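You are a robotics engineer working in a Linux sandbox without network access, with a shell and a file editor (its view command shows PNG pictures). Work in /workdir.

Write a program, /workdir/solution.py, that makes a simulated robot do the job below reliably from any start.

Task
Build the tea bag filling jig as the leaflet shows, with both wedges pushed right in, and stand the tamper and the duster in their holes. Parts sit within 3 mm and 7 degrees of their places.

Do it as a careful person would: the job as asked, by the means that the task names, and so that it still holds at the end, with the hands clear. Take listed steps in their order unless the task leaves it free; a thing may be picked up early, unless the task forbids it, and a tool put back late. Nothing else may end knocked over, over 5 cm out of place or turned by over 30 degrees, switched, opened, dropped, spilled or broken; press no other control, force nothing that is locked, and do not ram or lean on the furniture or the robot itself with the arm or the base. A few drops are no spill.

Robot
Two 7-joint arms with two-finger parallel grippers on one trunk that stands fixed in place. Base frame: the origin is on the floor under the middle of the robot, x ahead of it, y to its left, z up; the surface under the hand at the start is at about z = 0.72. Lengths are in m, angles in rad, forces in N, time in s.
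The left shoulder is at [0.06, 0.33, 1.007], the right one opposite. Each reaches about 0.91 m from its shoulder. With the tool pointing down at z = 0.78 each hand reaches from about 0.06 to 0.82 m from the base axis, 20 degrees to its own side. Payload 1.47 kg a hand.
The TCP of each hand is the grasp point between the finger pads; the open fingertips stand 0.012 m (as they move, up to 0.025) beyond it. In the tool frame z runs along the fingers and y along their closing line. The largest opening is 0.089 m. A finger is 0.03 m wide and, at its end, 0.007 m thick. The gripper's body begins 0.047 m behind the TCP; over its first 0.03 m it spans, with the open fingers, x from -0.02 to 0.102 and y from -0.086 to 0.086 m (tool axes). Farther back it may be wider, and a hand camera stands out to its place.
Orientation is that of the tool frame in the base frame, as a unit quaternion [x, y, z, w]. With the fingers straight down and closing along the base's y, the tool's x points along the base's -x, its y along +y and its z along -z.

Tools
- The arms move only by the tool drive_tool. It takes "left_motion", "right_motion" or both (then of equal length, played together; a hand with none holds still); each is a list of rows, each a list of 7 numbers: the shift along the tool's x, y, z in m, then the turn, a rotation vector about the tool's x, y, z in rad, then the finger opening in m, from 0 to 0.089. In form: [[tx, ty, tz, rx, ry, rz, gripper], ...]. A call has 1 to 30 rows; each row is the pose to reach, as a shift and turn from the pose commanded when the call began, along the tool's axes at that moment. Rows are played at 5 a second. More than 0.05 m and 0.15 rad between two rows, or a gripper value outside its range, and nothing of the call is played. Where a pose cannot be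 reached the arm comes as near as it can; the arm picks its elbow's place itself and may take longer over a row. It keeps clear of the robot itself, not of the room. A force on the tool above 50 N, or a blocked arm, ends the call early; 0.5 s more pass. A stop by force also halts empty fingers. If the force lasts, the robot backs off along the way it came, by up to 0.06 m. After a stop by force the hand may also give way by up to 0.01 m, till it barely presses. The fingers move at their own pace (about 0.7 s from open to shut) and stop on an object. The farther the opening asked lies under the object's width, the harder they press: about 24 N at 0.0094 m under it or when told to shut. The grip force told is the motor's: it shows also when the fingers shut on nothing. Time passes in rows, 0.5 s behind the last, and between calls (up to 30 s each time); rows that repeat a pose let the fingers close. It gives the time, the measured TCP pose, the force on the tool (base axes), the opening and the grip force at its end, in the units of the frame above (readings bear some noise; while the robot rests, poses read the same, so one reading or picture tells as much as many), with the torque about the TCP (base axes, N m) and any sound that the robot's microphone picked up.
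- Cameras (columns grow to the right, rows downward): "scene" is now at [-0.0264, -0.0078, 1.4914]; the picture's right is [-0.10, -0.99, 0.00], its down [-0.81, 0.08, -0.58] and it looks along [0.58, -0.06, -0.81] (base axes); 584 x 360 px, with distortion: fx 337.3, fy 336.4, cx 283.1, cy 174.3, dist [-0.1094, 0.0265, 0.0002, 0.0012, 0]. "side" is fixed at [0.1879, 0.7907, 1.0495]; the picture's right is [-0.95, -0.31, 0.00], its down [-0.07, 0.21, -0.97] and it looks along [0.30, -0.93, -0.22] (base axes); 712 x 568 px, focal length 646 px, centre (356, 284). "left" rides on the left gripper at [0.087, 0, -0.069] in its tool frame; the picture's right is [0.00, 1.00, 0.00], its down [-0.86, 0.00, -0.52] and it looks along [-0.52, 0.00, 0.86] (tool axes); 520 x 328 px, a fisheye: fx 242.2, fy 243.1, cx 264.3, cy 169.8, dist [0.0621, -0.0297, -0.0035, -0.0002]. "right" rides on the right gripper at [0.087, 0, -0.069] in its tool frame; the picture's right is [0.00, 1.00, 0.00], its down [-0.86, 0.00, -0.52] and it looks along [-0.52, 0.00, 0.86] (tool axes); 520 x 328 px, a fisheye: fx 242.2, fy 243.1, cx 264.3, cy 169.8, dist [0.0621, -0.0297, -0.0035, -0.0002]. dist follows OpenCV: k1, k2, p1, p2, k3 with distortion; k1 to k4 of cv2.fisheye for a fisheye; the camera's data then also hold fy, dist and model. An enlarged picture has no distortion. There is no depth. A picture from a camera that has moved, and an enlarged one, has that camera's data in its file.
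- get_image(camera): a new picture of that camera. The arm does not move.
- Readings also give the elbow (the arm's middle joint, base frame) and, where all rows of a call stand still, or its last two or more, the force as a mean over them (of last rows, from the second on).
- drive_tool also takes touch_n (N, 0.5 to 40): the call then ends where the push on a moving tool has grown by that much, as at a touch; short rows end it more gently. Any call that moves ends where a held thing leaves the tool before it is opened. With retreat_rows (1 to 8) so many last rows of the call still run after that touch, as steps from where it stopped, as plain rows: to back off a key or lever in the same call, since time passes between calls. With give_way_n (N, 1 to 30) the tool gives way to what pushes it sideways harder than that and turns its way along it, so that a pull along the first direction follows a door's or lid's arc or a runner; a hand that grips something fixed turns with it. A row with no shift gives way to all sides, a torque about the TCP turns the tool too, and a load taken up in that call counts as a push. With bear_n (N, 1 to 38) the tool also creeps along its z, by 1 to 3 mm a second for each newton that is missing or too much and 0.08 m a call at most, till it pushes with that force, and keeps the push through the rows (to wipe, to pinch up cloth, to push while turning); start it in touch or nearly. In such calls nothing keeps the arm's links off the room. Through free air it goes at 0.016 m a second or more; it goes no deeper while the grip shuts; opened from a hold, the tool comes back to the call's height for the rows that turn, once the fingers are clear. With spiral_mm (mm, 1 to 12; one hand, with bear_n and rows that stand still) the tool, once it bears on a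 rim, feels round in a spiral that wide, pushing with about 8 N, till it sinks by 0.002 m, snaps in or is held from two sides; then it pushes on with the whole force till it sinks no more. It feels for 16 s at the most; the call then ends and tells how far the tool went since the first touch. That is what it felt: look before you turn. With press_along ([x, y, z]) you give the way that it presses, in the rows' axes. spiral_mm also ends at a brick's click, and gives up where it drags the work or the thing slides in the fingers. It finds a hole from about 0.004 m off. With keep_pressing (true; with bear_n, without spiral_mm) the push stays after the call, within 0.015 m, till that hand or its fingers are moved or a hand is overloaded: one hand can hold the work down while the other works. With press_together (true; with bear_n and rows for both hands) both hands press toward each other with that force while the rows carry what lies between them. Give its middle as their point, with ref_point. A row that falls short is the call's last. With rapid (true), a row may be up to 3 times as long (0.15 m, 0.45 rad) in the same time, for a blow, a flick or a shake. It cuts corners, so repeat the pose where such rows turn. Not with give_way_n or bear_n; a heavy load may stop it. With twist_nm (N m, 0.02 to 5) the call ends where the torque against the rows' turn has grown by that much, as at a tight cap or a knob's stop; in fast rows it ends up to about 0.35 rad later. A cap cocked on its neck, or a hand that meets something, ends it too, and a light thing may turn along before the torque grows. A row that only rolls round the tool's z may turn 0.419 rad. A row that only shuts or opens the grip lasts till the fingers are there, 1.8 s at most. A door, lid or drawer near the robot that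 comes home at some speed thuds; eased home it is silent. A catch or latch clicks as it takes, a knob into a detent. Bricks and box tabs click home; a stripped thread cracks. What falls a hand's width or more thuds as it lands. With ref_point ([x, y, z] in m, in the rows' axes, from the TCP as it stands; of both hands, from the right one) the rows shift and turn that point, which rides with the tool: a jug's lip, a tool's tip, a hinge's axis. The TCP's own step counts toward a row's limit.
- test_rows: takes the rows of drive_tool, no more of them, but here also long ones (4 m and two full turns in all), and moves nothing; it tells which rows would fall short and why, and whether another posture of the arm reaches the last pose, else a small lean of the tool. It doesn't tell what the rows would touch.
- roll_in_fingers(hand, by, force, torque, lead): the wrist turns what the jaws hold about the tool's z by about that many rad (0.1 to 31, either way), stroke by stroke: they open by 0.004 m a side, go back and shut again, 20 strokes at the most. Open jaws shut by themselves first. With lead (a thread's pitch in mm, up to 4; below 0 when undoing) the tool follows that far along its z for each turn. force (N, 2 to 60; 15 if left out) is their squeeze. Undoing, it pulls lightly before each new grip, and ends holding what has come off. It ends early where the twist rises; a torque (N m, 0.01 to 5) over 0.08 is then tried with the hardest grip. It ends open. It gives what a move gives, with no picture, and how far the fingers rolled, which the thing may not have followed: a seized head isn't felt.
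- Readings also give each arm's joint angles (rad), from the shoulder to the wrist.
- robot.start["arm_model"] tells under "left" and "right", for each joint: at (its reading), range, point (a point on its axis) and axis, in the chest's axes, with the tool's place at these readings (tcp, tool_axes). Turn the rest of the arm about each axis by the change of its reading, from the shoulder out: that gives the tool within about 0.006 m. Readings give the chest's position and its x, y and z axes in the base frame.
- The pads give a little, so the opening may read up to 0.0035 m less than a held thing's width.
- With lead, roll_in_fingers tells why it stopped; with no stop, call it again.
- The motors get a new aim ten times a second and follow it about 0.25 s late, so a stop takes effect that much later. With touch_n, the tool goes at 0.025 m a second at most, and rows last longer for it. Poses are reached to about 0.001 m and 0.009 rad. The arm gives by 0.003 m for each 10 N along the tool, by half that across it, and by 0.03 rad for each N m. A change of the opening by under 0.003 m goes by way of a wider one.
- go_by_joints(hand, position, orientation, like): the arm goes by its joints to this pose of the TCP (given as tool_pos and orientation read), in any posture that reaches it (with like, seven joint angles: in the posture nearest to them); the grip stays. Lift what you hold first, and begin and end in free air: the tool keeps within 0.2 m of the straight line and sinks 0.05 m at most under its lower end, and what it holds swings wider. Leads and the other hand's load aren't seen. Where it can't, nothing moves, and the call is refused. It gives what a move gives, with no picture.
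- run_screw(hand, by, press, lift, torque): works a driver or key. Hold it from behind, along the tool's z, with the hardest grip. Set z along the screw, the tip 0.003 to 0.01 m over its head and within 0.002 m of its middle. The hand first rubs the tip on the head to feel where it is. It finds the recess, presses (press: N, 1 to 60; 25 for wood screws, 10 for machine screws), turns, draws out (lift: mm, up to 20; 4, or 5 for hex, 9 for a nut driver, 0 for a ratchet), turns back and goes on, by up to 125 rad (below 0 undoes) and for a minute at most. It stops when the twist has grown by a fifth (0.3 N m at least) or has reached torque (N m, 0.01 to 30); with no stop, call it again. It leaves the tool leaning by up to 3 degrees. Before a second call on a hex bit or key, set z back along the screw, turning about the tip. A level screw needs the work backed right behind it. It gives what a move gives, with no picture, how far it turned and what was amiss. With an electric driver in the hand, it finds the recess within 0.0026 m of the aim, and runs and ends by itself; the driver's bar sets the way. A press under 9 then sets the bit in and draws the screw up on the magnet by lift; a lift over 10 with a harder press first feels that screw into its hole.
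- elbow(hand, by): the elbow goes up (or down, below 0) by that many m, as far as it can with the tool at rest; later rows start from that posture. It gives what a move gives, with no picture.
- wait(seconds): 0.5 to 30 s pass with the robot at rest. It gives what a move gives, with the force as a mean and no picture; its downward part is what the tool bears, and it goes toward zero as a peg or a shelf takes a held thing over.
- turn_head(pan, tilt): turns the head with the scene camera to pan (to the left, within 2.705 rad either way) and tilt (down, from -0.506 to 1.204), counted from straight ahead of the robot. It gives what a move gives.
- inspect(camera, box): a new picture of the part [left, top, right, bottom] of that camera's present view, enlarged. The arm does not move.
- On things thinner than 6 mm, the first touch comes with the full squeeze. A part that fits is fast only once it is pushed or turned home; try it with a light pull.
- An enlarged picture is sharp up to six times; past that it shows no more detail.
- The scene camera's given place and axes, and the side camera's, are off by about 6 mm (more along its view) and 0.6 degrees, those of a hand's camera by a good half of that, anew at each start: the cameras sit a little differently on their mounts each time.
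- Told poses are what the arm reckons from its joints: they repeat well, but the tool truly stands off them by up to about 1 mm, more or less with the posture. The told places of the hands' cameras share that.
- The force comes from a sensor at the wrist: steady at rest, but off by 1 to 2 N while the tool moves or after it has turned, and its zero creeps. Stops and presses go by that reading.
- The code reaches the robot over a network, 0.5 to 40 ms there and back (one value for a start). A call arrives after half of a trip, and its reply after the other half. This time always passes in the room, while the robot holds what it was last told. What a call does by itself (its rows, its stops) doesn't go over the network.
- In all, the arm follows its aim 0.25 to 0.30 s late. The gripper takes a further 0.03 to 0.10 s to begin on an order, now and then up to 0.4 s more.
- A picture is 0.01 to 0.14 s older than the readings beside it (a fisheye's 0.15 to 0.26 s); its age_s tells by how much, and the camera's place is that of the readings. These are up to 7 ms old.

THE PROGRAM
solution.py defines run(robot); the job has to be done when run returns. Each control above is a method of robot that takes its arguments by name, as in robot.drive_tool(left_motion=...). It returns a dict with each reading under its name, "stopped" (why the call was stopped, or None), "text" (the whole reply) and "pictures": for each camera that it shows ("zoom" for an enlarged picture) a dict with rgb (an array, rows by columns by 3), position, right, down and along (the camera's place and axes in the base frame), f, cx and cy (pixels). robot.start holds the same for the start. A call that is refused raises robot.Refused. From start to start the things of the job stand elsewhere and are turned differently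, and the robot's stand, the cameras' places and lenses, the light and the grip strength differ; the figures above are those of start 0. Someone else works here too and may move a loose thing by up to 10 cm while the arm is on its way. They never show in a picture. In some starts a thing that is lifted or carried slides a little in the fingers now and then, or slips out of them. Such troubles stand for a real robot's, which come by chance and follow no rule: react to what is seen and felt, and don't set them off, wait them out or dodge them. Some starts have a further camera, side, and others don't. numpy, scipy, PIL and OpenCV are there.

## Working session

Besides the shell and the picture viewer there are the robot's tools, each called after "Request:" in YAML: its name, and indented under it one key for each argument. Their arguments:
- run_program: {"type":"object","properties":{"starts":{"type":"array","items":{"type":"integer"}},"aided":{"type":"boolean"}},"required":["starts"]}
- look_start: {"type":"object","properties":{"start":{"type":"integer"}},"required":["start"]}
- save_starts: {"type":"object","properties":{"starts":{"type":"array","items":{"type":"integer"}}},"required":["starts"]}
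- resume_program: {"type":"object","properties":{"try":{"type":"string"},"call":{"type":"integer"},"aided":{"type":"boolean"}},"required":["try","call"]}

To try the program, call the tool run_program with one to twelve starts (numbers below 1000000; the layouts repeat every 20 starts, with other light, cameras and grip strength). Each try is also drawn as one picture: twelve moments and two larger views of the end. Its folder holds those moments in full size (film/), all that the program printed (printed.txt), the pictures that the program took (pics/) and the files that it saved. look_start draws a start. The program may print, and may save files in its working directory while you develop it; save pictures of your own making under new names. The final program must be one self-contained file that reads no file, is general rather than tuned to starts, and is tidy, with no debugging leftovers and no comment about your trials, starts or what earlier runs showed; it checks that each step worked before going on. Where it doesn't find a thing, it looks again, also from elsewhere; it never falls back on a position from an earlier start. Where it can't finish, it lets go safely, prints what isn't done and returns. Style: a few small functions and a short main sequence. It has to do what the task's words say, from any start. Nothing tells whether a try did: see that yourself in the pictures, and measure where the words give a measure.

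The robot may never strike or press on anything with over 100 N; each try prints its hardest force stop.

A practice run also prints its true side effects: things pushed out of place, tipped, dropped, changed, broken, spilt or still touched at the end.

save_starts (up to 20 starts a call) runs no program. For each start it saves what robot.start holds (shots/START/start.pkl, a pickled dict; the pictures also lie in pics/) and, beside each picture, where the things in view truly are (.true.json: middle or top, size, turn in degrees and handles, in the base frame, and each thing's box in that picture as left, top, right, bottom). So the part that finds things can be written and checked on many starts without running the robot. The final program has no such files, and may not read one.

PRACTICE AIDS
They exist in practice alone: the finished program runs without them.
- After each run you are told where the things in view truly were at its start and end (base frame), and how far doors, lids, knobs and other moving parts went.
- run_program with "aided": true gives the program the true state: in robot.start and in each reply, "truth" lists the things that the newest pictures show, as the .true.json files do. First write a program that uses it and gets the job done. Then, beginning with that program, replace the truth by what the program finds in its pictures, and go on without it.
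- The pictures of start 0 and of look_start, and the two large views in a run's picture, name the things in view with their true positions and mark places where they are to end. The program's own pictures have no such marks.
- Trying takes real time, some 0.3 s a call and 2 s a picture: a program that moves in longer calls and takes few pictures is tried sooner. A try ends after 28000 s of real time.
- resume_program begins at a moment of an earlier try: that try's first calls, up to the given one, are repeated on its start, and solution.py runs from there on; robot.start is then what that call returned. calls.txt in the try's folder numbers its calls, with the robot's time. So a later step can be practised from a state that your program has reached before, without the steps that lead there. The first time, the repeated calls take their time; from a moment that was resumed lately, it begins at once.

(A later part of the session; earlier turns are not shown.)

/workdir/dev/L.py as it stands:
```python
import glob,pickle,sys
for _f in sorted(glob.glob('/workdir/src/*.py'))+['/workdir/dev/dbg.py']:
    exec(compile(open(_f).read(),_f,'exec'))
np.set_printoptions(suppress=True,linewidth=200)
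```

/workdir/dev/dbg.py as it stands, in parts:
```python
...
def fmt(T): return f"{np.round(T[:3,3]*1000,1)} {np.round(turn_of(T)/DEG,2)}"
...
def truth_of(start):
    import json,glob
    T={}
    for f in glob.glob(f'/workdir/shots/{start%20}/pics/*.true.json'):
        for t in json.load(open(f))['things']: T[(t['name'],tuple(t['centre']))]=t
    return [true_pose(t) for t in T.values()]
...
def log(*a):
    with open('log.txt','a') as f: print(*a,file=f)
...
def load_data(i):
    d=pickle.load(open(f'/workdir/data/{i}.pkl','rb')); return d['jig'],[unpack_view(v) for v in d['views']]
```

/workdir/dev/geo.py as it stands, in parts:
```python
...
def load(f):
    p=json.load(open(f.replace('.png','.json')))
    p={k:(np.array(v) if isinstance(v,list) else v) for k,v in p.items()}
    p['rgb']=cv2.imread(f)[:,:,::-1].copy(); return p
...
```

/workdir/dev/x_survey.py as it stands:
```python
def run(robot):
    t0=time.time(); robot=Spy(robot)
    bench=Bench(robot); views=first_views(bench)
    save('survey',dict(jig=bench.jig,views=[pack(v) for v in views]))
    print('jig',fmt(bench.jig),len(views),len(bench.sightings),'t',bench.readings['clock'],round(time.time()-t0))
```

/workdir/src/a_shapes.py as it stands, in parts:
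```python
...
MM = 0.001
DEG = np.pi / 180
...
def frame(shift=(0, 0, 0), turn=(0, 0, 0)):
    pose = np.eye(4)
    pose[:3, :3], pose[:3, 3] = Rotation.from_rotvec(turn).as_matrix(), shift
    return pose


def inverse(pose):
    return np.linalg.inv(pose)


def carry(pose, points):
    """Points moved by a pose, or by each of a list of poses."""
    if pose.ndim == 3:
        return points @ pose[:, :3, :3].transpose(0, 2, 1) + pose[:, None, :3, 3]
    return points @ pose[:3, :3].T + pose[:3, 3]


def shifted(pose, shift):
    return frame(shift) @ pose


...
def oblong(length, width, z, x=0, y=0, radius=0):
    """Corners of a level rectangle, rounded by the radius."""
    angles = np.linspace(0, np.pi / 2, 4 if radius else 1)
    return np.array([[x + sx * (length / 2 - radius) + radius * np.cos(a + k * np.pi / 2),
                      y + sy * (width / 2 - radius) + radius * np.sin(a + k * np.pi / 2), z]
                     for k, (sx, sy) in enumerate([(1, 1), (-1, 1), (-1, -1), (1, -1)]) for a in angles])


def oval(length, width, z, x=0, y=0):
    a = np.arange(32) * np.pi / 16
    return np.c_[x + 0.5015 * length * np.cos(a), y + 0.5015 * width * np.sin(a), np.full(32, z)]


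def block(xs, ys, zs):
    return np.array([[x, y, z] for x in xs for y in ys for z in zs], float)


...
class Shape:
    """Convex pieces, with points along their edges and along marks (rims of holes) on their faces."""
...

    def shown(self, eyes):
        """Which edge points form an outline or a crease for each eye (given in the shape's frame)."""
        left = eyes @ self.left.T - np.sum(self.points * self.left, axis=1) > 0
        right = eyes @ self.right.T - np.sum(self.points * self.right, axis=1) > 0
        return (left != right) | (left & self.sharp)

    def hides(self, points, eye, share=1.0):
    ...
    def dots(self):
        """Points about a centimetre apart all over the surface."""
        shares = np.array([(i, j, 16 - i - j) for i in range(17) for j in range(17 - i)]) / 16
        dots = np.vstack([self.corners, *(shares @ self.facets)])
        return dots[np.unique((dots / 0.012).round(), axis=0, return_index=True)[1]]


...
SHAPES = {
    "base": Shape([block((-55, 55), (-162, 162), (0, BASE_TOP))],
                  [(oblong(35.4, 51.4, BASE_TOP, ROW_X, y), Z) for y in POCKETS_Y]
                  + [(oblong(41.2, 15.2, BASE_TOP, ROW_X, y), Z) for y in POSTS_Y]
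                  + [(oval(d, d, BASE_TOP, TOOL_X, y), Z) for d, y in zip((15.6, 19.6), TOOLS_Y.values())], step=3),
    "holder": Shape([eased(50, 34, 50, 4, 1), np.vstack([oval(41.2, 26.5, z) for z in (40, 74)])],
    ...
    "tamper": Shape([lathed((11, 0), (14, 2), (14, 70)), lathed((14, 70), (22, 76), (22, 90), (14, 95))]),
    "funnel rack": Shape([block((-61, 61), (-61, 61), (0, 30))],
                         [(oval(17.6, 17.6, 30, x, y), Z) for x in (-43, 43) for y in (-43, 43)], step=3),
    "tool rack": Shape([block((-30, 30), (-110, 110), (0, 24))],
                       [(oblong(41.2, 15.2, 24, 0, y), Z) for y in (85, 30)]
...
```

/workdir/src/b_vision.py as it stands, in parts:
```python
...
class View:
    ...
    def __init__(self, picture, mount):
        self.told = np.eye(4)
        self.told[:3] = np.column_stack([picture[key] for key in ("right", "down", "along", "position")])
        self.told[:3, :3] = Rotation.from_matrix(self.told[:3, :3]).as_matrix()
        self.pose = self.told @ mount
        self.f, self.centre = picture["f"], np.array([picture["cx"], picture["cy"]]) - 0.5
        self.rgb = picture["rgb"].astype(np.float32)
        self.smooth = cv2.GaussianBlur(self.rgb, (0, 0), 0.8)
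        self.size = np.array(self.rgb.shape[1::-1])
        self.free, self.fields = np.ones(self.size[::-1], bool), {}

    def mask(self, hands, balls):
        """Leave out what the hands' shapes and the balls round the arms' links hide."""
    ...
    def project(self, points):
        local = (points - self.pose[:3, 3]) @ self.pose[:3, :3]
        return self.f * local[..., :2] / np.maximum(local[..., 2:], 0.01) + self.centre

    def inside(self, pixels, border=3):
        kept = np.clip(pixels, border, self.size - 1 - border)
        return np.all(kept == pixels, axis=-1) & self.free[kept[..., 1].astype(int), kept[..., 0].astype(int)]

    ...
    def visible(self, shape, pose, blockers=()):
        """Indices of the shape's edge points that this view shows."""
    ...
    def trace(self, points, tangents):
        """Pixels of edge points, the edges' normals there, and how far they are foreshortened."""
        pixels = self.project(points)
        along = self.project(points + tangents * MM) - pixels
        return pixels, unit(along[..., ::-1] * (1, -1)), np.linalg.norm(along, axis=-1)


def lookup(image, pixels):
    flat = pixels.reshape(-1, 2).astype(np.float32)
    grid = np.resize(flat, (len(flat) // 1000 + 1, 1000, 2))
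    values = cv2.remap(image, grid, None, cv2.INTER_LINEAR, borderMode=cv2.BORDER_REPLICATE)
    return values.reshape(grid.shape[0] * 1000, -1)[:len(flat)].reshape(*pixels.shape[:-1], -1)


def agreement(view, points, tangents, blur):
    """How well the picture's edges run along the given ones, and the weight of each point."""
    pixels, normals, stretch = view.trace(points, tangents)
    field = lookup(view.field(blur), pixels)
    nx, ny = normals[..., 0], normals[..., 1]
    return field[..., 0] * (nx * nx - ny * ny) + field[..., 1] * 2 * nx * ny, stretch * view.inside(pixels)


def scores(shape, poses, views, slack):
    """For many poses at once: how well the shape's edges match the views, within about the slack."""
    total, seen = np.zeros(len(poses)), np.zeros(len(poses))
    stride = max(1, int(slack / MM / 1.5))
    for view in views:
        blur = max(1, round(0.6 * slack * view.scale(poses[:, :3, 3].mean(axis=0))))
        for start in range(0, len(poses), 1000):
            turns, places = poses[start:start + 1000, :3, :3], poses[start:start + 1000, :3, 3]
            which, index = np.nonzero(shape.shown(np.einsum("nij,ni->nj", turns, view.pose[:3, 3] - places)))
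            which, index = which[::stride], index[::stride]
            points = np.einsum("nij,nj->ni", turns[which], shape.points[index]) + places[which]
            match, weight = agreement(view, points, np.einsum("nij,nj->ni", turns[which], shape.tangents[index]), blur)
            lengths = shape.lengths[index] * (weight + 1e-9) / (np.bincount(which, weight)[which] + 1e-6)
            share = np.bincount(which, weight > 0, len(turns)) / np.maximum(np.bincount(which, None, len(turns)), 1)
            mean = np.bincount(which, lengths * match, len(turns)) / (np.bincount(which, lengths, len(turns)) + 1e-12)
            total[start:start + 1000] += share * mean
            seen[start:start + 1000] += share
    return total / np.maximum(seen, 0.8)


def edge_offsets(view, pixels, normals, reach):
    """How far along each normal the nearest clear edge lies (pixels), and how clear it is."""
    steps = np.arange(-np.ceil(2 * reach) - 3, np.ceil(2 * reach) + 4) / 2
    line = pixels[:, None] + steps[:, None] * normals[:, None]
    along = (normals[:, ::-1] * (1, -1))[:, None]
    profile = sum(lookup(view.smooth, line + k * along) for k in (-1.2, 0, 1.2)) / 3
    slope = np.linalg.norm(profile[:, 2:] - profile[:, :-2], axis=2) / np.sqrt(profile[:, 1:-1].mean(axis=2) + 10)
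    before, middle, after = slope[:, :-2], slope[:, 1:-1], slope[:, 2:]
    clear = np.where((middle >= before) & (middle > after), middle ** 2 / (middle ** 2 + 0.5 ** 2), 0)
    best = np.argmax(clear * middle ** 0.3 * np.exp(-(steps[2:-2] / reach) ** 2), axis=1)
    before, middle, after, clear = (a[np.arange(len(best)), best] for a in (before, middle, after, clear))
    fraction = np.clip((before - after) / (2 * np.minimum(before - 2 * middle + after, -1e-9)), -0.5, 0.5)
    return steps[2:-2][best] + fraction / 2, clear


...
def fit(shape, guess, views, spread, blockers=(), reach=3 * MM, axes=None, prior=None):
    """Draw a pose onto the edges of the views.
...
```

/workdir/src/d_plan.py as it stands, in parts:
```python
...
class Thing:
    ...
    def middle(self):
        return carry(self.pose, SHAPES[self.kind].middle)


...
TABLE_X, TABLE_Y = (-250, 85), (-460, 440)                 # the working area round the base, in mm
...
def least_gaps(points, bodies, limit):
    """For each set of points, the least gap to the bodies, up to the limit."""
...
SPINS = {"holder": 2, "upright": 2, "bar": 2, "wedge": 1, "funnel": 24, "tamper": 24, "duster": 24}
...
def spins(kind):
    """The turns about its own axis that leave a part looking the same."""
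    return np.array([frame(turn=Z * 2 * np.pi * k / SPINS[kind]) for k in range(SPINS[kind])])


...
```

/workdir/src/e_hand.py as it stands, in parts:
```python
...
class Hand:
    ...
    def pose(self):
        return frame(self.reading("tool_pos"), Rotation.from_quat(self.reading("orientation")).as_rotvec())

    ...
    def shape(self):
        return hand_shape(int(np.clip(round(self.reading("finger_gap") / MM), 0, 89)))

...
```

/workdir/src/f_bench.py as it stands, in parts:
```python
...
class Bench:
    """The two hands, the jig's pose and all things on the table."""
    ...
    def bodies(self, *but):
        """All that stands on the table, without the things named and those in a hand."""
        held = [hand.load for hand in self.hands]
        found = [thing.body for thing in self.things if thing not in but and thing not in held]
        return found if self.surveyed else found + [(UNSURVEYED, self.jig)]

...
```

View /workdir/v/a.png

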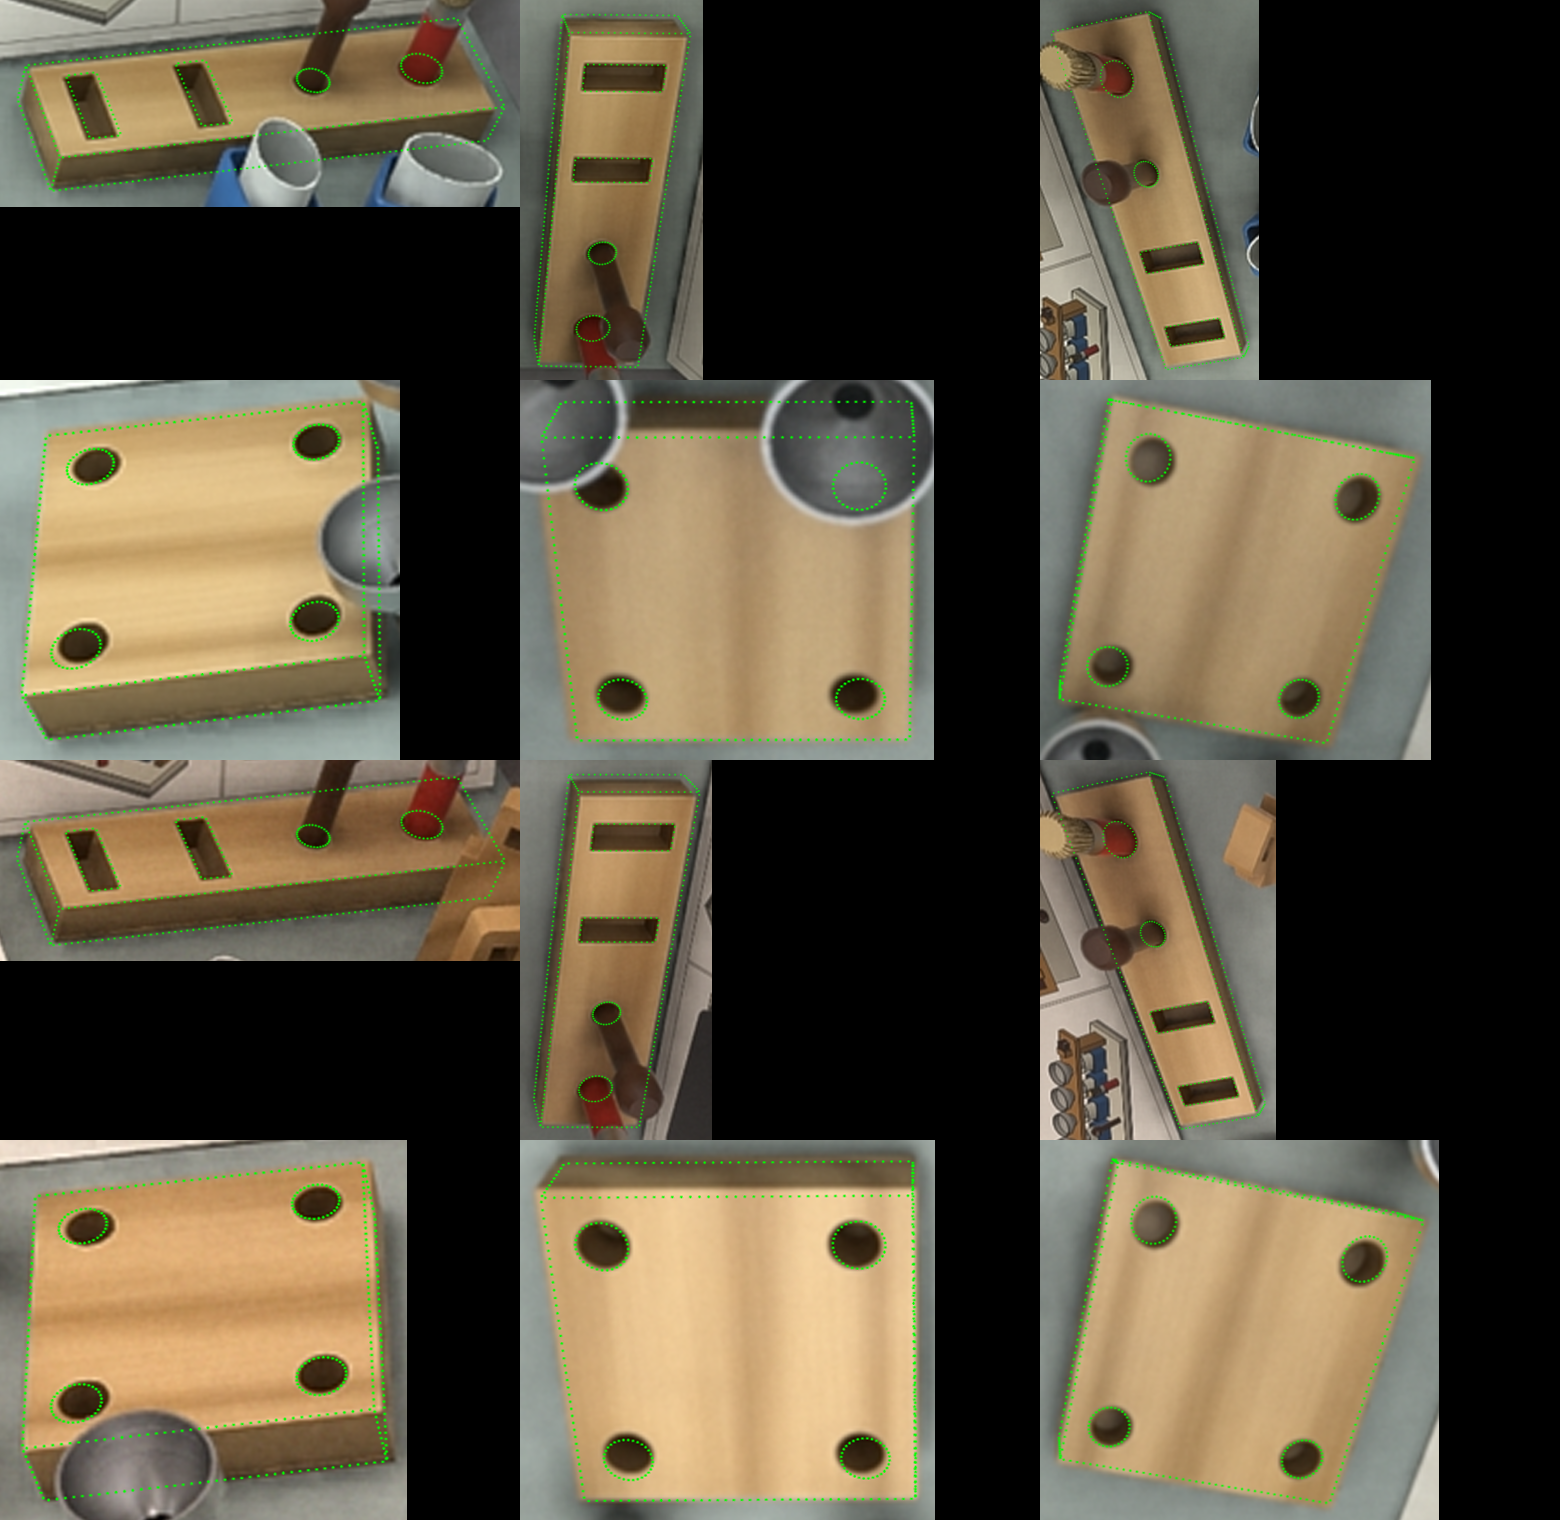

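```bash
cd /workdir; cat >> dev/dbg.py <<'E'
def sharpness(shape,pose,views,blockers=(),sig=0.7):
    a=b=0
    for v in views:
        idx=v.visible(shape,pose,blockers)
        if len(idx)<5: continue
        px,n,st=v.trace(carry(pose,shape.points[idx]),shape.tangents[idx]@pose[:3,:3].T)
        off,clear=edge_offsets(v,px,n,3*sig+0.5); w=st*shape.lengths[idx]
        a+=np.sum(w*clear*np.exp(-off**2/2/sig**2)); b+=w.sum()
    return a/max(b,1e-9)
def tune(build,params,cases,step=0.6,rounds=3,sig=0.7,reach=2*MM):
    """cases: list of [pose, views, spread, blockers]"""
    def score(p,keep=False):
        sh=build(**p); t=0
        for c in cases:
            m=fit(sh,c[0],c[1],c[2],c[3],reach=reach); t+=sharpness(sh,m.pose,c[1],c[3],sig)
            if keep: c[0]=m.pose
        return t/len(cases)
    for r in range(rounds):
        s0=score(params,True)
        for k in params:
            lo,hi=(score({**params,k:params[k]+d}) for d in(-step,step))
            cur=lo-2*s0+hi
            d=np.clip(step*(lo-hi)/(2*cur),-1.5*step,1.5*step) if cur<0 else step*np.sign(hi-lo)
            s1=score({**params,k:params[k]+d})
            if s1>s0: params[k]+=d; s0=s1
        print(round(s0,3),{k:round(float(v),2) for k,v in params.items()},flush=True); step*=0.7
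    return params
E
cat > dev/t9.py <<'E'
exec(open('/workdir/dev/L.py').read())
R=pickle.load(open('data/racks.pkl','rb')); D={i:load_data(i) for i in (1,2,9,11,12,16)}
sp=(.01,.01,.0002,.001,.001,.1)
def fr(w,h,p,d): return Shape([block((-w,w),(-w,w),(0,h))],[(oval(d,d,h,x,y),Z) for x in(-p,p) for y in(-p,p)],step=4)
tune(fr,dict(w=62,h=30,p=42,d=17.6),[[R[i,'funnel rack'],D[i][1][2:3]+D[i][1][6:],sp,[b for b in [(SHAPES[k],p) for k,p in truth_of(i)]]] for i in D],0.8,2,1.0)
def tr(w,l,h,y1,y3): return Shape([block((-w,w),(-l,l),(0,h))],[(oblong(41.2,15.2,h,0,y),Z) for y in(y1,y1-55)]+[(oval(d,d,h,0,y),Z) for d,y in((15.6,y3),(19.6,y3-55))],step=4)
tune(tr,dict(w=29,l=108,h=24,y1=84,y3=-26),[[R[i,'tool rack'],D[i][1][:1]+D[i][1][3:6],sp,[b for b in [(SHAPES[k],p) for k,p in truth_of(i)]]] for i in D],0.8,3,1.0)
E
time python dev/t9.py
```

```text
0.827 {'w': 62.44, 'h': 29.39, 'p': 42.1, 'd': 16.79}
0.828 {'w': 62.49, 'h': 29.39, 'p': 42.1, 'd': 16.79}
0.871 {'w': 29.0, 'l': 106.8, 'h': 23.75, 'y1': 84.39, 'y3': -25.97}
0.882 {'w': 29.11, 'l': 107.34, 'h': 23.6, 'y1': 84.83, 'y3': -25.51}
0.887 {'w': 29.13, 'l': 107.69, 'h': 23.6, 'y1': 85.17, 'y3': -25.16}
real	1m24.016s
user	1m23.671s
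sys	0m0.380s
```

```bash
cd /workdir; python - <<'E'
p='src/a_shapes.py'; s=open(p).read()
s=s.replace('''block((-61, 61), (-61, 61), (0, 30))],
                         [(oval(17.6, 17.6, 30, x, y), Z) for x in (-43, 43) for y in (-43, 43)]''','''block((-62.5, 62.5), (-62.5, 62.5), (0, 30))],
                         [(oval(17.2, 17.2, 30, x, y), Z) for x in (-42, 42) for y in (-42, 42)]''')
s=s.replace("block((-30, 30), (-110, 110), (0, 24))","block((-29, 29), (-108, 108), (0, 24))")
s=s.replace('''    def shown(self, eyes):
        """Which edge points form an outline or a crease for each eye (given in the shape's frame)."""
        left = eyes @ self.left.T - np.sum(self.points * self.left, axis=1) > 0
        right = eyes @ self.right.T - np.sum(self.points * self.right, axis=1) > 0
        return (left != right) | (left & self.sharp)
''','''    def shown(self, eyes, index=slice(None)):
        """Which edge points form an outline or a crease for each eye (given in the shape's frame)."""
        left, right = (eyes @ side[index].T > np.sum(self.points[index] * side[index], axis=1)
                       for side in (self.left, self.right))
        return (left != right) | (left & self.sharp[index])
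''')
open(p,'w').write(s)

p='src/b_vision.py'; s=open(p).read()
a=s.index("def scores("); b=s.index("def edge_offsets")
s=s[:a]+'''def scores(shape, poses, views, slack):
    """For many poses at once: how well the shape's edges match the views, within about the slack."""
    total, seen = np.zeros(len(poses)), np.zeros(len(poses))
    middles = carry(poses, shape.middle[None])[:, 0]
    chosen = np.arange(0, len(shape.points), max(1, int(slack / MM / 1.5)))
    for view in views:
        pixels, scale = view.project(middles), view.scale(middles.mean(axis=0))
        near = np.flatnonzero(np.all(np.abs(pixels - view.size / 2) < view.size / 2 + shape.radius * scale / 2, axis=1))
        for batch in np.array_split(near, len(near) // 1000 + 1) if len(near) else ():
            turns, places = poses[batch, :3, :3], poses[batch, :3, 3]
            which, index = np.nonzero(shape.shown(np.einsum("nij,ni->nj", turns, view.pose[:3, 3] - places), chosen))
            points, tangents = (np.einsum("nij,nj->ni", turns[which], a[chosen[index]])
                                for a in (shape.points, shape.tangents))
            match, weight = agreement(view, points + places[which], tangents, max(1, round(0.6 * slack * scale)))
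            share = np.bincount(which, weight > 0) / np.bincount(which)
            weight = weight * shape.lengths[chosen[index]]
            total[batch] += share * np.bincount(which, weight * match) / (np.bincount(which, weight) + 1e-12)
            seen[batch] += share
    return total / np.maximum(seen, 0.8)


def warmth(views, points):
    """How much redder than blue the points look in each view, against the view's palest parts; nan if unseen."""
    found = []
    for view in views:
        pixels = view.project(points)
        colour = lookup(view.smooth, pixels) + 6
        found.append(np.where(view.inside(pixels), np.log(colour[..., 0] / colour[..., 2]) - view.cast, np.nan))
    return np.array(found)


'''+s[b:]
s=s.replace('''        self.size = np.array(self.rgb.shape[1::-1])
''','''        self.size = np.array(self.rgb.shape[1::-1])
        tints = np.log((self.smooth[::4, ::4, 0] + 6) / (self.smooth[::4, ::4, 2] + 6))
        self.cast = np.clip(np.percentile(tints, 30), -0.25, 0.25)
''')
open(p,'w').write(s)
E
cat > dev/t10.py <<'E'
exec(open('/workdir/dev/L.py').read())
core={'holder':(0,0,25),'upright':(0,0,70),'wedge':(10,0,10),'funnel':(0,0,65),'tamper':(0,0,82),'duster':(0,0,45),'bar':(0,0,10)}
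out={k:[] for k in list(core)+['table']}
for i in range(20):
    jig,vs=load_data(i)
    for k,p in truth_of(i):
        if k in core: out[k].append(warmth(vs,carry(p,np.array([core[k]])*MM))[:,0])
    out['table']+=list(warmth(vs,carry(jig,np.c_[np.random.uniform(-.25,.08,50),np.random.uniform(-.45,.43,50),np.zeros(50)])).T)
    if i<3: print([round(float(v.cast),2) for v in vs])
for k in out:
    a=np.array(out[k]); print(k,'all',np.nanpercentile(a,[2,10,50,90,98]).round(2),'median',np.percentile(np.nanmedian(a,1),[0,10,50,90,100]).round(2),'nviews',np.isfinite(a).sum(1).min())
E
python dev/t10.py
```

```text
[0.01, 0.0, 0.05, 0.03, 0.02, 0.02, -0.02, -0.07, -0.06]
[-0.02, -0.04, -0.01, 0.04, 0.02, 0.02, 0.02, -0.02, -0.01]
[0.04, 0.02, 0.08, 0.04, 0.01, 0.02, -0.02, -0.09, -0.08]
holder all [-0.98 -0.94 -0.33  0.01  0.65] median [-0.96 -0.77 -0.45 -0.08  0.33] nviews 4
upright all [0.5  0.56 0.67 0.76 0.79] median [0.57 0.62 0.67 0.72 0.76] nviews 3
wedge all [0.07 0.2  0.32 0.46 0.52] median [0.22 0.26 0.32 0.39 0.41] nviews 4
funnel all [-0.08 -0.06 -0.02  0.04  0.07] median [-0.06 -0.04 -0.02  0.    0.03] nviews 3
tamper all [0.34 0.37 0.52 0.59 0.61] median [0.43 0.47 0.53 0.58 0.61] nviews 5
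duster all [0.36 0.42 1.3  1.39 1.48] median [0.69 1.13 1.31 1.34 1.41] nviews 4
bar all [0.46 0.5  0.58 0.63 0.64] median [0.57 0.57 0.59 0.6  0.61] nviews 6
table all [-0.8  -0.06  0.    0.57  0.7 ] median [-0.97 -0.04 -0.    0.54  1.37] nviews 3
```

```bash
cd /workdir; cat > src/h_find.py <<'E'


# For each kind: how many there are, a point inside it (mm), the range of its warmth, and the turn after
# which it looks the same.
LOOKS = {
    "tool rack": (1, (0, 0, 22), (0.3, 0.9), 360), "funnel rack": (1, (0, 0, 28), (0.3, 0.9), 90),
    "bar": (1, (0, 0, 10), (0.3, 0.9), 180), "upright": (2, (0, 0, 70), (0.3, 1.0), 180),
    "holder": (4, (0, 0, 10), (-2, -0.25), 180), "duster": (1, (0, 0, 45), (0.7, 2), 0),
    "tamper": (1, (0, 0, 82), (0.2, 0.8), 0), "funnel": (4, (0, 0, 65), (-0.15, 0.15), 0),
    "wedge": (2, (10, 0, 10), (0.12, 0.65), 360),
}


def sunk(thing):
    """A thing's pose, raised clear of the rack or table that it stands in or on."""
    return shifted(thing.pose, Z * (0.03 if thing.kind in ("funnel", "upright", "tamper", "duster") else 0))


def candidates(bench, kind, views, known):
    """Poses on the table where the views' colours allow a thing of this kind, with the search's step."""
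    shape, (_, core, (cold, warm), period) = SHAPES[kind], LOOKS[kind]
    step = 0.008 if shape.radius > 0.08 else 0.004
    spots = np.array(list(product(np.arange(TABLE_X[0] * MM, TABLE_X[1] * MM, step),
                                  np.arange(TABLE_Y[0] * MM, TABLE_Y[1] * MM, step), [core[2] * MM])))
    spots = carry(bench.jig, spots)
    tints = warmth(views, spots)
    spots = spots[np.sum((tints > cold) & (tints < warm), axis=0) > 0.35 * np.sum(np.isfinite(tints), axis=0)]
    spots = spots[least_gaps(spots[:, None], known, 0.01) > 2 * MM]
    turns = np.arange(0, max(period, 1) * DEG, min(step / shape.radius * 1.2, 15 * DEG))
    poses = np.repeat([[frame(turn=Z * turn) @ frame(-np.array(core) * MM) for turn in turns]], len(spots), axis=0)
    poses[:, :, :3, 3] += spots[:, None]
    return poses.reshape(-1, 4, 4), step


def find(bench, kind, views, count):
    """The best matches of a kind that do not run into the things already known."""
    shape, known = SHAPES[kind], bench.bodies()
    poses, step = candidates(bench, kind, views, known)
    marks, middles, matches = scores(shape, poses, views, step), carry(poses, shape.middle[None])[:, 0], []
    for _ in range(2 * count + 4):
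        if len(marks) and marks.max() > 0.15:
            best = marks.argmax()
            marks[(np.linalg.norm(middles - middles[best], axis=1) < 0.015)] = 0
            match = fit(shape, poses[best], views, (0.01, 0.01, 0.002, 0.005, 0.005, 0.2), known, 1.2 * step)
            matches.append((scores(shape, match.pose[None], views, 2.5 * MM)[0], match))
    found = []
    for mark, match in sorted(matches, key=lambda pair: -pair[0]):
        others = [thing.body for thing in found] + known
        room = least_gaps(carry(match.pose, shape.dots[shape.dots[:, 2] > shape.high[2] / 2])[None], others, 0.01)[0]
        if DEBUG: print("   ", kind, round(mark, 2), round(match.quality, 2), round(room * 1000), fmt(inverse(bench.jig) @ match.pose))
        if len(found) < count and match.quality > 0.5 and room > -4 * MM:
            found.append(Thing(kind, match.pose))
    return found
E
echo "DEBUG=False" >> dev/dbg.py
cat > dev/t11.py <<'E'
exec(open('/workdir/dev/L.py').read())
DEBUG=len(sys.argv)==2
for i in map(int,sys.argv[1:]):
    st=pickle.load(open(f'shots/{i}/start.pkl','rb'))
    class R: start=st
    b=Bench(R); b.jig,vs=load_data(i); b.surveyed=True; b.things=[Thing('base',b.jig,True)]
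    T=truth_of(i); out=[]
    for kind in LOOKS:
        t=time.time(); f=find(b,kind,vs,LOOKS[kind][0]); b.things+=f
        errs=[]
        for k,p in T:
            if k==kind:
                if not f: errs.append(999); continue
                n=min(f,key=lambda t:np.linalg.norm(t.pose[:3,3]-p[:3,3]))
                errs.append(min(np.abs(carry(n.pose@s,SHAPES[k].corners)-carry(p,SHAPES[k].corners)).max() for s in (spins(k)))*1000 if SPINS[k]<5 else np.linalg.norm(n.pose[:3,3]-p[:3,3])*1000)
        out.append(f"{kind[:8]}:{len(f)} {max(errs,default=0):.1f} ({time.time()-t:.0f}s)")
    print(i,*out,flush=True)
E
python dev/t11.py 2
```

```text
    tool rack 0.82 0.91 10 [  18.8 -327.9    0.2] [ 0.    0.   -0.15]
    tool rack 0.54 0.71 -6 [  18.8 -343.     0.3] [-0.03 -0.02 -0.18]
    tool rack 0.45 0.34 9 [-98.7 -50.2   1.3] [ -0.07  -0.09 176.71]
    tool rack 0.43 0.34 9 [-98.6 -35.2   0.5] [ -0.     0.   176.91]
    tool rack 0.39 0.43 10 [-96.6  85.   -0.9] [ 0.06 -0.04 -0.26]
    tool rack 0.38 0.31 9 [-99.4 -68.3   3.6] [ -0.05  -0.12 176.53]
    funnel rack 0.82 0.92 10 [-25.2 299.3   0.1] [-0.09  0.18  0.04]
    funnel rack 0.34 0.56 -13 [ -8.7 299.1   0.6] [-0.19 -0.04 89.86]
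    funnel rack 0.29 0.37 -13 [-42.4 299.5  -0.3] [-0.1   0.07  2.27]
    funnel rack 0.28 0.48 -2 [  50.2 -370.     3.8] [-0.02 -0.26 -0.13]
    funnel rack 0.26 0.35 -12 [-11.7 283.7   1.2] [-0.02 -0.01 72.58]
    funnel rack 0.24 0.31 -12 [-25.6 282.9  -0.5] [ 0.    0.01 80.6 ]
    bar 0.91 0.99 10 [-99.8  21.8   0.1] [-0.07 -0.17 89.68]
    bar 0.63 0.75 -5 [-100.1  -40.2    0. ] [-0.06 -0.21 89.7 ]
    bar 0.56 0.68 -5 [-100.   -20.9    0.1] [-0.06 -0.24 89.7 ]
    bar 0.56 0.68 -5 [-100.    -5.8    0.1] [-0.09 -0.21 89.69]
    bar 0.55 0.64 -5 [-99.7  45.9   0.2] [-0.06 -0.2  89.7 ]
    bar 0.52 0.66 -5 [-99.6  63.6   0.2] [-0.06 -0.2  89.7 ]
    upright 0.71 0.91 10 [-146.9 -310.5   -0.3] [-0.08 -0.05  6.52]
    upright 0.61 0.88 10 [-101.8 -301.1   -0.3] [-0.07 -0.03 21.51]
    upright 0.33 0.4 10 [  54.2 -428.2   -0.1] [-0.    0.   60.52]
    upright 0.31 0.42 0 [-130.4 -320.2   -1.6] [  0.04  -0.01 161.29]
    upright 0.3 0.49 -7 [-121.9 -295.4   -0.5] [-0.03  0.   54.8 ]
    upright 0.28 0.47 10 [  34.4 -418.8   -0.2] [-0.   -0.   50.11]
    upright 0.25 0.41 2 [-136.8 -283.4    0.1] [-0.07  0.06 53.64]
    upright 0.22 0.25 -1 [-162.8 -299.6    0.9] [ -0.05  -0.02 164.98]
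    holder 0.8 0.81 10 [-178.2 -193.5    1.6] [ 0.    0.05 62.52]
    holder 0.78 0.87 10 [ -91.3 -235.5    0.3] [  0.1   -0.01 169.31]
    holder 0.76 0.89 10 [-133.5 -392.2    1.1] [ 0.04  0.03 32.86]
    holder 0.73 0.86 10 [ -54.7 -420.1    1. ] [  0.05   0.05 133.34]
    holder 0.3 0.5 -11 [ -66.4 -407.9   -0.3] [  0.02   0.02 136.08]
    holder 0.21 0.47 -10 [-106.5 -228.5    0.8] [ -0.01  -0.04 164.71]
    holder 0.2 0.4 -12 [-181.8 -207.3   -0.3] [ 0.    0.   58.28]
    holder 0.2 0.35 -8 [-201.9 -190.3    0.9] [-0.   -0.02 91.35]
    holder 0.19 0.38 -9 [-145.5 -375.2    0.1] [ 0.01 -0.02 34.88]
    holder 0.18 0.43 -11 [ -41.9 -432.2   -0.1] [ -0.01   0.01 146.08]
    holder 0.16 0.39 -10 [ -90.2 -252.4    0.1] [-0.02  0.   30.25]
    holder 0.15 0.34 -10 [-122.2 -408.5   -0.2] [ 0.01  0.01 25.11]
    duster 0.41 0.81 10 [  19.5 -407.8    3. ] [-0.01  0.01 -0.1 ]
    duster 0.27 0.44 10 [  22.  -355.     0.1] [ 0.01 -0.03 -0.26]
    duster 0.22 0.44 4 [-126.6 -311.4   -0.6] [ 0.    0.   -0.22]
    duster 0.2 0.46 10 [  42.  -363.7   -0.8] [-0.01  0.   -0.97]
    duster 0.16 0.27 6 [ -73.9 -311.    -0.4] [ 0.    0.   -0.37]
    duster 0.12 0.33 8 [ -93.6 -338.3    0.1] [ 0.   -0.   -0.13]
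    tamper 0.62 0.78 10 [  19.8 -353.8    1.6] [ 0.   -0.01 -1.6 ]
    tamper 0.31 0.29 -8 [  30.4 -414.2   -0.1] [ 0.   -0.   -0.28]
    tamper 0.29 0.51 -6 [-148.7 -289.9   -0.1] [-0.   -0.   -0.23]
    tamper 0.29 0.47 -1 [  37.8 -364.    -0.6] [ 0.   -0.01 -0.03]
    tamper 0.27 0.37 1 [-125.6 -292.5    0.3] [0.   0.01 0.22]
    tamper 0.22 0.45 4 [-124.8 -309.    -0.3] [-0.02  0.01 -0.64]
    funnel 0.77 0.82 10 [-179.2  416.8   -0.3] [-0.01  0.04 -0.25]
    funnel 0.76 0.86 10 [-182.6  151.2    0.5] [ 0.02 -0.02 -0.96]
    funnel 0.73 0.9 10 [ 13.6 392.5   0.5] [ 0.02  0.01 -0.81]
    funnel 0.71 0.79 10 [-23.5 202.9  -0.3] [ 0.    0.02 -0.3 ]
    funnel 0.29 0.45 -5 [  25.8 -373.6    0.2] [-0.    0.01 -1.14]
    funnel 0.28 0.45 -9 [ -90.6 -221.     0.5] [-0.01  0.01 -0.92]
    funnel 0.27 0.35 -10 [-192.7 -187.9   -0.2] [ 0.01 -0.01  0.02]
    funnel 0.25 0.35 10 [  -3.  -175.5    0.5] [0.03 0.   0.6 ]
    funnel 0.21 0.47 10 [  81.  -388.    -0.6] [-0.01 -0.   -1.92]
    funnel 0.19 0.44 10 [  78.5 -320.1   -0.9] [-0.01 -0.01 -0.33]
    funnel 0.19 0.38 -10 [ -93.7 -250.9    0.8] [ 0.04 -0.01 -0.62]
    funnel 0.19 0.45 10 [  78.3 -404.    -0.9] [0.   0.01 0.3 ]
    wedge 0.73 0.97 10 [-137.1  262.4    0.2] [-0.01 -0.01 81.71]
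    wedge 0.66 0.91 10 [-200.9  300.    -0.4] [-0.01 -0.01 58.3 ]
    wedge 0.42 0.45 -8 [-88.4 339.2  -0.3] [ 0.   -0.   91.16]
    wedge 0.41 0.49 -9 [-81.1 353.    0.3] [-0.    0.   79.27]
    wedge 0.39 0.45 -5 [ -13.  -411.1   -0.3] [   0.     -0.   -101.01]
    wedge 0.39 0.48 -8 [-88.4 314.1  -0.3] [ 0.   -0.   91.67]
    wedge 0.34 0.26 -8 [-90.6 298.3  -0.4] [ 0.   -0.   82.08]
    wedge 0.27 0.33 7 [  61.7 -411.     0.2] [ -0.    -0.   -78.97]
2 tool rac:1 0.0 (27s) funnel r:1 0.0 (5s) bar:1 1.0 (16s) upright:2 1.8 (96s) holder:4 2.2 (7s) duster:1 2.8 (1s) tamper:1 3.0 (2s) funnel:4 2.7 (10s) wedge:2 1.9 (13s)
```

```bash
cd /workdir; python - <<'E'
p='src/h_find.py'; s=open(p).read()
a=s.index("# For each kind"); b=s.index("def find(")
s=s[:a]+'''WOOD, BLUE, RED, BROWN, GREY = (0.3, 1.0), (-2, -0.25), (0.7, 2), (0.12, 0.8), (-0.15, 0.15)     # ranges of warmth

# For each kind: how many there are, the turn after which it looks the same, its colour, and points (mm) that show it.
LOOKS = {
    "tool rack": (1, 360, WOOD, [(0, 0, 23), *block((-22, 22), (-100, -55, 58, 100), (23,))]),
    "funnel rack": (1, 90, WOOD, [(0, 0, 29), *block((-52, 52), (-20, 20), (29,)), *block((-20, 20), (-52, 52), (29,))]),
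    "bar": (1, 180, WOOD, [(0, 0, 11), *block((-165, -62, 62, 165), (-20, 20), (11,))]),
    "upright": (2, 180, WOOD, [(0, 0, 90), (0, 0, 121), *block((0,), (-14, 14), (35, 85))]),
    "holder": (4, 180, BLUE, [(0, 0, 10), *block((-19, 19), (-11, 11), (10,))]),
    "duster": (1, 0, RED, [(0, 0, 45), (0, 0, 32)]),
    "tamper": (1, 0, BROWN, [(0, 0, 82), (0, 0, 55)]),
    "funnel": (4, 0, GREY, [(0, 0, 65), (0, 0, 45)]),
    "wedge": (2, 360, BROWN, [(10, 0, 10), (15, 0, 6), (-5, 0, 5)]),
}


def coloured(views, points, colour):
    """The share of sightings in which each set of points has the colour."""
    tints = warmth(views, points)
    return np.sum((tints > colour[0]) & (tints < colour[1]), axis=(0, 2)) / (np.isfinite(tints).sum(axis=(0, 2)) + 0.1)


def candidates(bench, kind, views, step):
    """Poses on the table at which the views' colours allow a thing of this kind."""
    _, period, colour, cores = LOOKS[kind]
    cores, least = np.array(cores) * MM, 0.35 if colour == BLUE else 0.6
    spots = product(np.arange(*TABLE_X, step / MM), np.arange(*TABLE_Y, step / MM), [cores[0, 2] / MM])
    spots = carry(bench.jig, np.array(list(spots))[:, None] * MM)
    spots = spots[(coloured(views, spots, colour) > 0.7 * least) & (least_gaps(spots, bench.bodies(), 0.01) > 2 * MM)]
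    turns = np.arange(0, max(period, 1) * DEG, min(1.2 * step / SHAPES[kind].radius, 15 * DEG))
    poses = np.repeat([[frame(turn=Z * turn) @ frame(-cores[0]) for turn in turns]], len(spots), axis=0)
    poses[:, :, :3, 3] += spots
    poses = poses.reshape(-1, 4, 4)
    return poses[coloured(views, carry(poses, cores), colour) > least] if len(poses) else poses


'''+s[b:]
s=s.replace("    poses, step = candidates(bench, kind, views, known)\n","    step = 0.008 if shape.radius > 0.08 else 0.004\n    poses = candidates(bench, kind, views, step)\n")
open(p,'w').write(s)
E
python dev/t11.py 0 1 2 3 4 5 6 7 8 9 > v/o1.txt & python dev/t11.py 10 11 12 13 14 15 16 17 18 19 > v/o2.txt; wait; cat v/o1.txt v/o2.txt
```

```text
Still running in the background as job /tmp/bash_jobs.1000/7911f035a2fd (pid 2443).
```

```bash
cd /workdir; cat v/o1.txt v/o2.txt; top -bn1 | head -12; nproc
```

```text
0 tool rac:1 0.0 (4s) funnel r:1 0.0 (2s) bar:1 1.0 (3s) upright:2 0.7 (52s) holder:4 2.3 (23s) duster:0 999.0 (0s) tamper:1 2.8 (3s) funnel:4 9.8 (14s) wedge:2 1.9 (13s)
1 tool rac:1 0.0 (5s) funnel r:1 0.0 (2s) bar:1 2.1 (4s) upright:2 2.9 (58s) holder:4 3.0 (21s) duster:1 6.9 (0s) tamper:1 6.4 (2s) funnel:4 4.1 (25s) wedge:2 2.1 (12s)
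2 tool rac:1 0.0 (7s) funnel r:1 0.0 (2s) bar:1 1.0 (4s) upright:2 1.8 (75s) holder:4 2.2 (17s) duster:1 2.8 (0s) tamper:1 3.0 (2s) funnel:4 2.7 (17s) wedge:2 1.9 (14s)
3 tool rac:1 0.0 (4s) funnel r:1 0.0 (2s) bar:1 1.3 (2s) upright:2 0.9 (58s) holder:4 1.5 (21s) duster:1 2.1 (1s) tamper:1 2.6 (2s) funnel:4 2.1 (15s) wedge:2 2.1 (13s)
4 tool rac:1 0.0 (7s) funnel r:1 0.0 (2s) bar:1 1.9 (2s) upright:2 1.5 (54s) holder:4 2.3 (18s) duster:1 1.6 (1s) tamper:1 1.9 (5s) funnel:4 2.9 (19s) wedge:2 2.4 (7s)
5 tool rac:1 0.0 (5s) funnel r:1 0.0 (2s) bar:1 2.2 (2s) upright:2 1.6 (49s) holder:4 3.4 (14s) duster:1 3.8 (0s) tamper:1 4.0 (3s) funnel:4 3.0 (13s) wedge:2 0.9 (8s)
6 tool rac:1 0.0 (4s) funnel r:1 0.0 (2s) bar:1 0.4 (3s) upright:2 1.3 (51s) holder:4 1.7 (11s) duster:1 2.8 (0s) tamper:1 3.2 (1s) funnel:4 4.4 (19s) wedge:2 1.4 (9s)
7 tool rac:1 0.0 (4s) funnel r:1 0.0 (2s) bar:1 2.1 (4s) upright:2 1.0 (55s) holder:4 3.0 (22s) duster:1 2.5 (0s) tamper:1 3.1 (2s) funnel:4 4.5 (16s) wedge:2 2.6 (10s)
8 tool rac:1 0.0 (5s) funnel r:1 0.0 (2s) bar:1 1.0 (2s) upright:2 1.9 (48s) holder:4 3.3 (15s) duster:1 3.9 (0s) tamper:1 3.5 (2s) funnel:4 1.8 (11s) wedge:2 1.5 (8s)
10 tool rac:1 0.0 (5s) funnel r:1 0.0 (2s) bar:1 2.7 (2s) upright:2 1.0 (76s) holder:4 2.3 (19s) duster:1 2.6 (1s) tamper:1 3.5 (3s) funnel:4 3.9 (15s) wedge:2 1.2 (11s)
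11 tool rac:1 0.0 (6s) funnel r:1 0.0 (2s) bar:1 1.6 (3s) upright:2 0.9 (70s) holder:4 2.0 (20s) duster:1 3.3 (1s) tamper:1 3.2 (2s) funnel:4 6.5 (18s) wedge:2 1.5 (9s)
12 tool rac:1 0.0 (5s) funnel r:1 0.0 (3s) bar:1 2.4 (3s) upright:2 1.3 (66s) holder:4 2.3 (18s) duster:1 3.1 (1s) tamper:1 3.1 (3s) funnel:4 6.3 (15s) wedge:2 2.6 (11s)
13 tool rac:1 0.0 (4s) funnel r:1 0.0 (2s) bar:1 1.4 (4s) upright:2 2.0 (63s) holder:4 3.0 (20s) duster:1 6.5 (1s) tamper:1 5.3 (3s) funnel:4 4.2 (18s) wedge:2 1.4 (9s)
14 tool rac:1 0.0 (6s) funnel r:1 0.0 (3s) bar:1 1.0 (2s) upright:2 0.8 (58s) holder:4 1.8 (23s) duster:1 1.2 (1s) tamper:1 1.5 (2s) funnel:4 2.4 (15s) wedge:2 1.4 (9s)
15 tool rac:1 0.0 (5s) funnel r:1 0.0 (2s) bar:1 0.8 (2s) upright:2 2.5 (45s) holder:4 3.6 (16s) duster:1 4.6 (0s) tamper:1 4.1 (1s) funnel:4 3.4 (14s) wedge:2 1.1 (7s)
16 tool rac:1 0.0 (4s) funnel r:1 0.0 (3s) bar:1 0.8 (2s) upright:2 1.0 (55s) holder:4 2.1 (10s) duster:1 3.1 (0s) tamper:1 3.0 (1s) funnel:4 4.0 (16s) wedge:2 1.3 (9s)
17 tool rac:1 0.0 (4s) funnel r:1 0.0 (1s) bar:1 0.7 (2s) upright:2 1.4 (60s) holder:4 2.6 (15s) duster:1 2.5 (0s) tamper:1 2.9 (3s) funnel:4 2.7 (13s) wedge:2 1.8 (9s)
18 tool rac:1 0.0 (4s) funnel r:1 0.0 (2s) bar:1 1.8 (3s) upright:2 2.7 (53s) holder:4 3.6 (16s) duster:1 5.2 (0s) tamper:1 4.7 (2s) funnel:4 6.1 (9s) wedge:2 1.6 (5s)
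top - 07:22:23 up  1:20,  0 users,  load average: 5.53, 5.29, 4.11
Tasks: 84 total, 3 running, 81 sleep, 0 d-sleep, 0 stopped, 0 zombie
%Cpu(s):100.0 us,  0.0 sy,  0.0 ni,  0.0 id,  0.0 wa,  0.0 hi,  0.0 si,  0.0 st 
MiB Mem :   3984.7 total,   2901.0 free,    932.1 used,    373.2 buff/cache     
MiB Swap:      0.0 total,      0.0 free,      0.0 used.   3052.7 avail Mem 

  PID USER      PR  NI    VIRT    RES    SHR S  %CPU  %MEM     TIME+ COMMAND
 2446 agent     20   0  810856 370976  54060 R  99.0   9.1  17:36.77 python3.13
 2447 agent     20   0  811944 372932  53820 R  99.0   9.1  17:24.96 python3.13
    1 root      10 -10   65756  13288   9976 S   0.0   0.3   0:20.74 process_a+
    2 root      20   0       0      0      0 S   0.0   0.0   0:00.00 kthreadd
    3 root      20   0       0      0      0 S   0.0   0.0   0:00.00 pool_work+
2
```

```bash
cd /workdir; kill -- -$(cat /tmp/bash_jobs.1000/7911f035a2fd/pid); cat > dev/t12.py <<'E'
exec(open('/workdir/dev/L.py').read())
i=1
st=pickle.load(open(f'shots/{i}/start.pkl','rb'))
class R: start=st
b=Bench(R); b.jig,vs=load_data(i); b.surveyed=True; b.things=[Thing('base',b.jig,True)]
for k in ('upright','holder','funnel','wedge'):
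    t=time.time(); P=candidates(b,k,vs,0.004); t1=time.time(); s=scores(SHAPES[k],P[:3000],vs,0.004); t2=time.time()
    print(k,len(P),len(SHAPES[k].points),round(t1-t,1),round(t2-t1,1))
    xy=carry(inverse(b.jig),P[:,:3,3]); print(np.histogram2d(xy[:,0],xy[:,1],(4,12),((-.25,.09),(-.46,.44)))[0].astype(int))
import cProfile,pstats
P=candidates(b,'upright',vs,0.004)
cProfile.run('scores(SHAPES["upright"],P[:5000],vs,0.004)','/tmp/p'); pstats.Stats('/tmp/p').sort_stats('tottime').print_stats(8)
E
python dev/t12.py | cut -c1-150
```

```text
upright 54513 430 1.2 1.0
[[    0     0   189   675  4219     0     0     0     2     0     0  2005]
 [    0     0  2095   788  1061  3718  3670   514     0  1525  1395  1357]
 [    0  2598  3397   240     0     0     0     0     0  8625 10342  1478]
 [  410  2130   692     0     0     0     0     0     0     0   132  1077]]
holder 13832 1416 0.1 1.3
[[   0 1141    0    0    0  870 2413    0    0    0    0    0]
 [  88 1938    0    0    0    2   16    0    0    0    0    0]
 [ 432 3540 3392    0    0    0    0    0    0    0    0    0]
 [   0    0    0    0    0    0    0    0    0    0    0    0]]
funnel 13437 1600 0.1 1.1
[[408 368 365 303 221 349 334 365 305 368 348 186]
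 [397 257 222 240  84  48  54 115 322 283 301 252]
 [359 126 147 280 399 399 399 378 399 119  42 274]
 [249 100 174 273 377 380 380 360 380 311 284 296]]
wedge 106906 880 0.6 0.6
[[    0     0   303   899  1153     3     0     0   106   709   162   640]
 [    0     0  2333  4226  7987  7956  7600  7367  2093   537   779   583]
 [  632   326   905   346   182   394   521   757   231  7002 11952  1120]
 [ 5157  8619  8708  2709     0     0     0     0     0  3535  5911   550]]
Wed Dec 23 07:22:52 2026    /tmp/p

         4080 function calls in 1.503 seconds

   Ordered by: internal time
   List reduced from 76 to 8 due to restriction <8>

   ncalls  tottime  percall  cumtime  percall filename:lineno(function)
       73    0.290    0.004    0.290    0.004 /workdir/src/b_vision.py:33(project)
       96    0.235    0.002    0.235    0.002 {built-in method numpy._core._multiarray_umath.c_einsum}
       96    0.231    0.002    0.465    0.005 /workdir/src/b_vision.py:98(<genexpr>)
      178    0.199    0.001    0.199    0.001 {method 'reduce' of 'numpy.ufunc' objects}
        1    0.190    0.190    1.502    1.502 /workdir/src/b_vision.py:87(scores)
       32    0.071    0.002    0.543    0.017 /workdir/src/b_vision.py:65(trace)
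       32    0.050    0.002    0.791    0.025 /workdir/src/b_vision.py:79(agreement)
```

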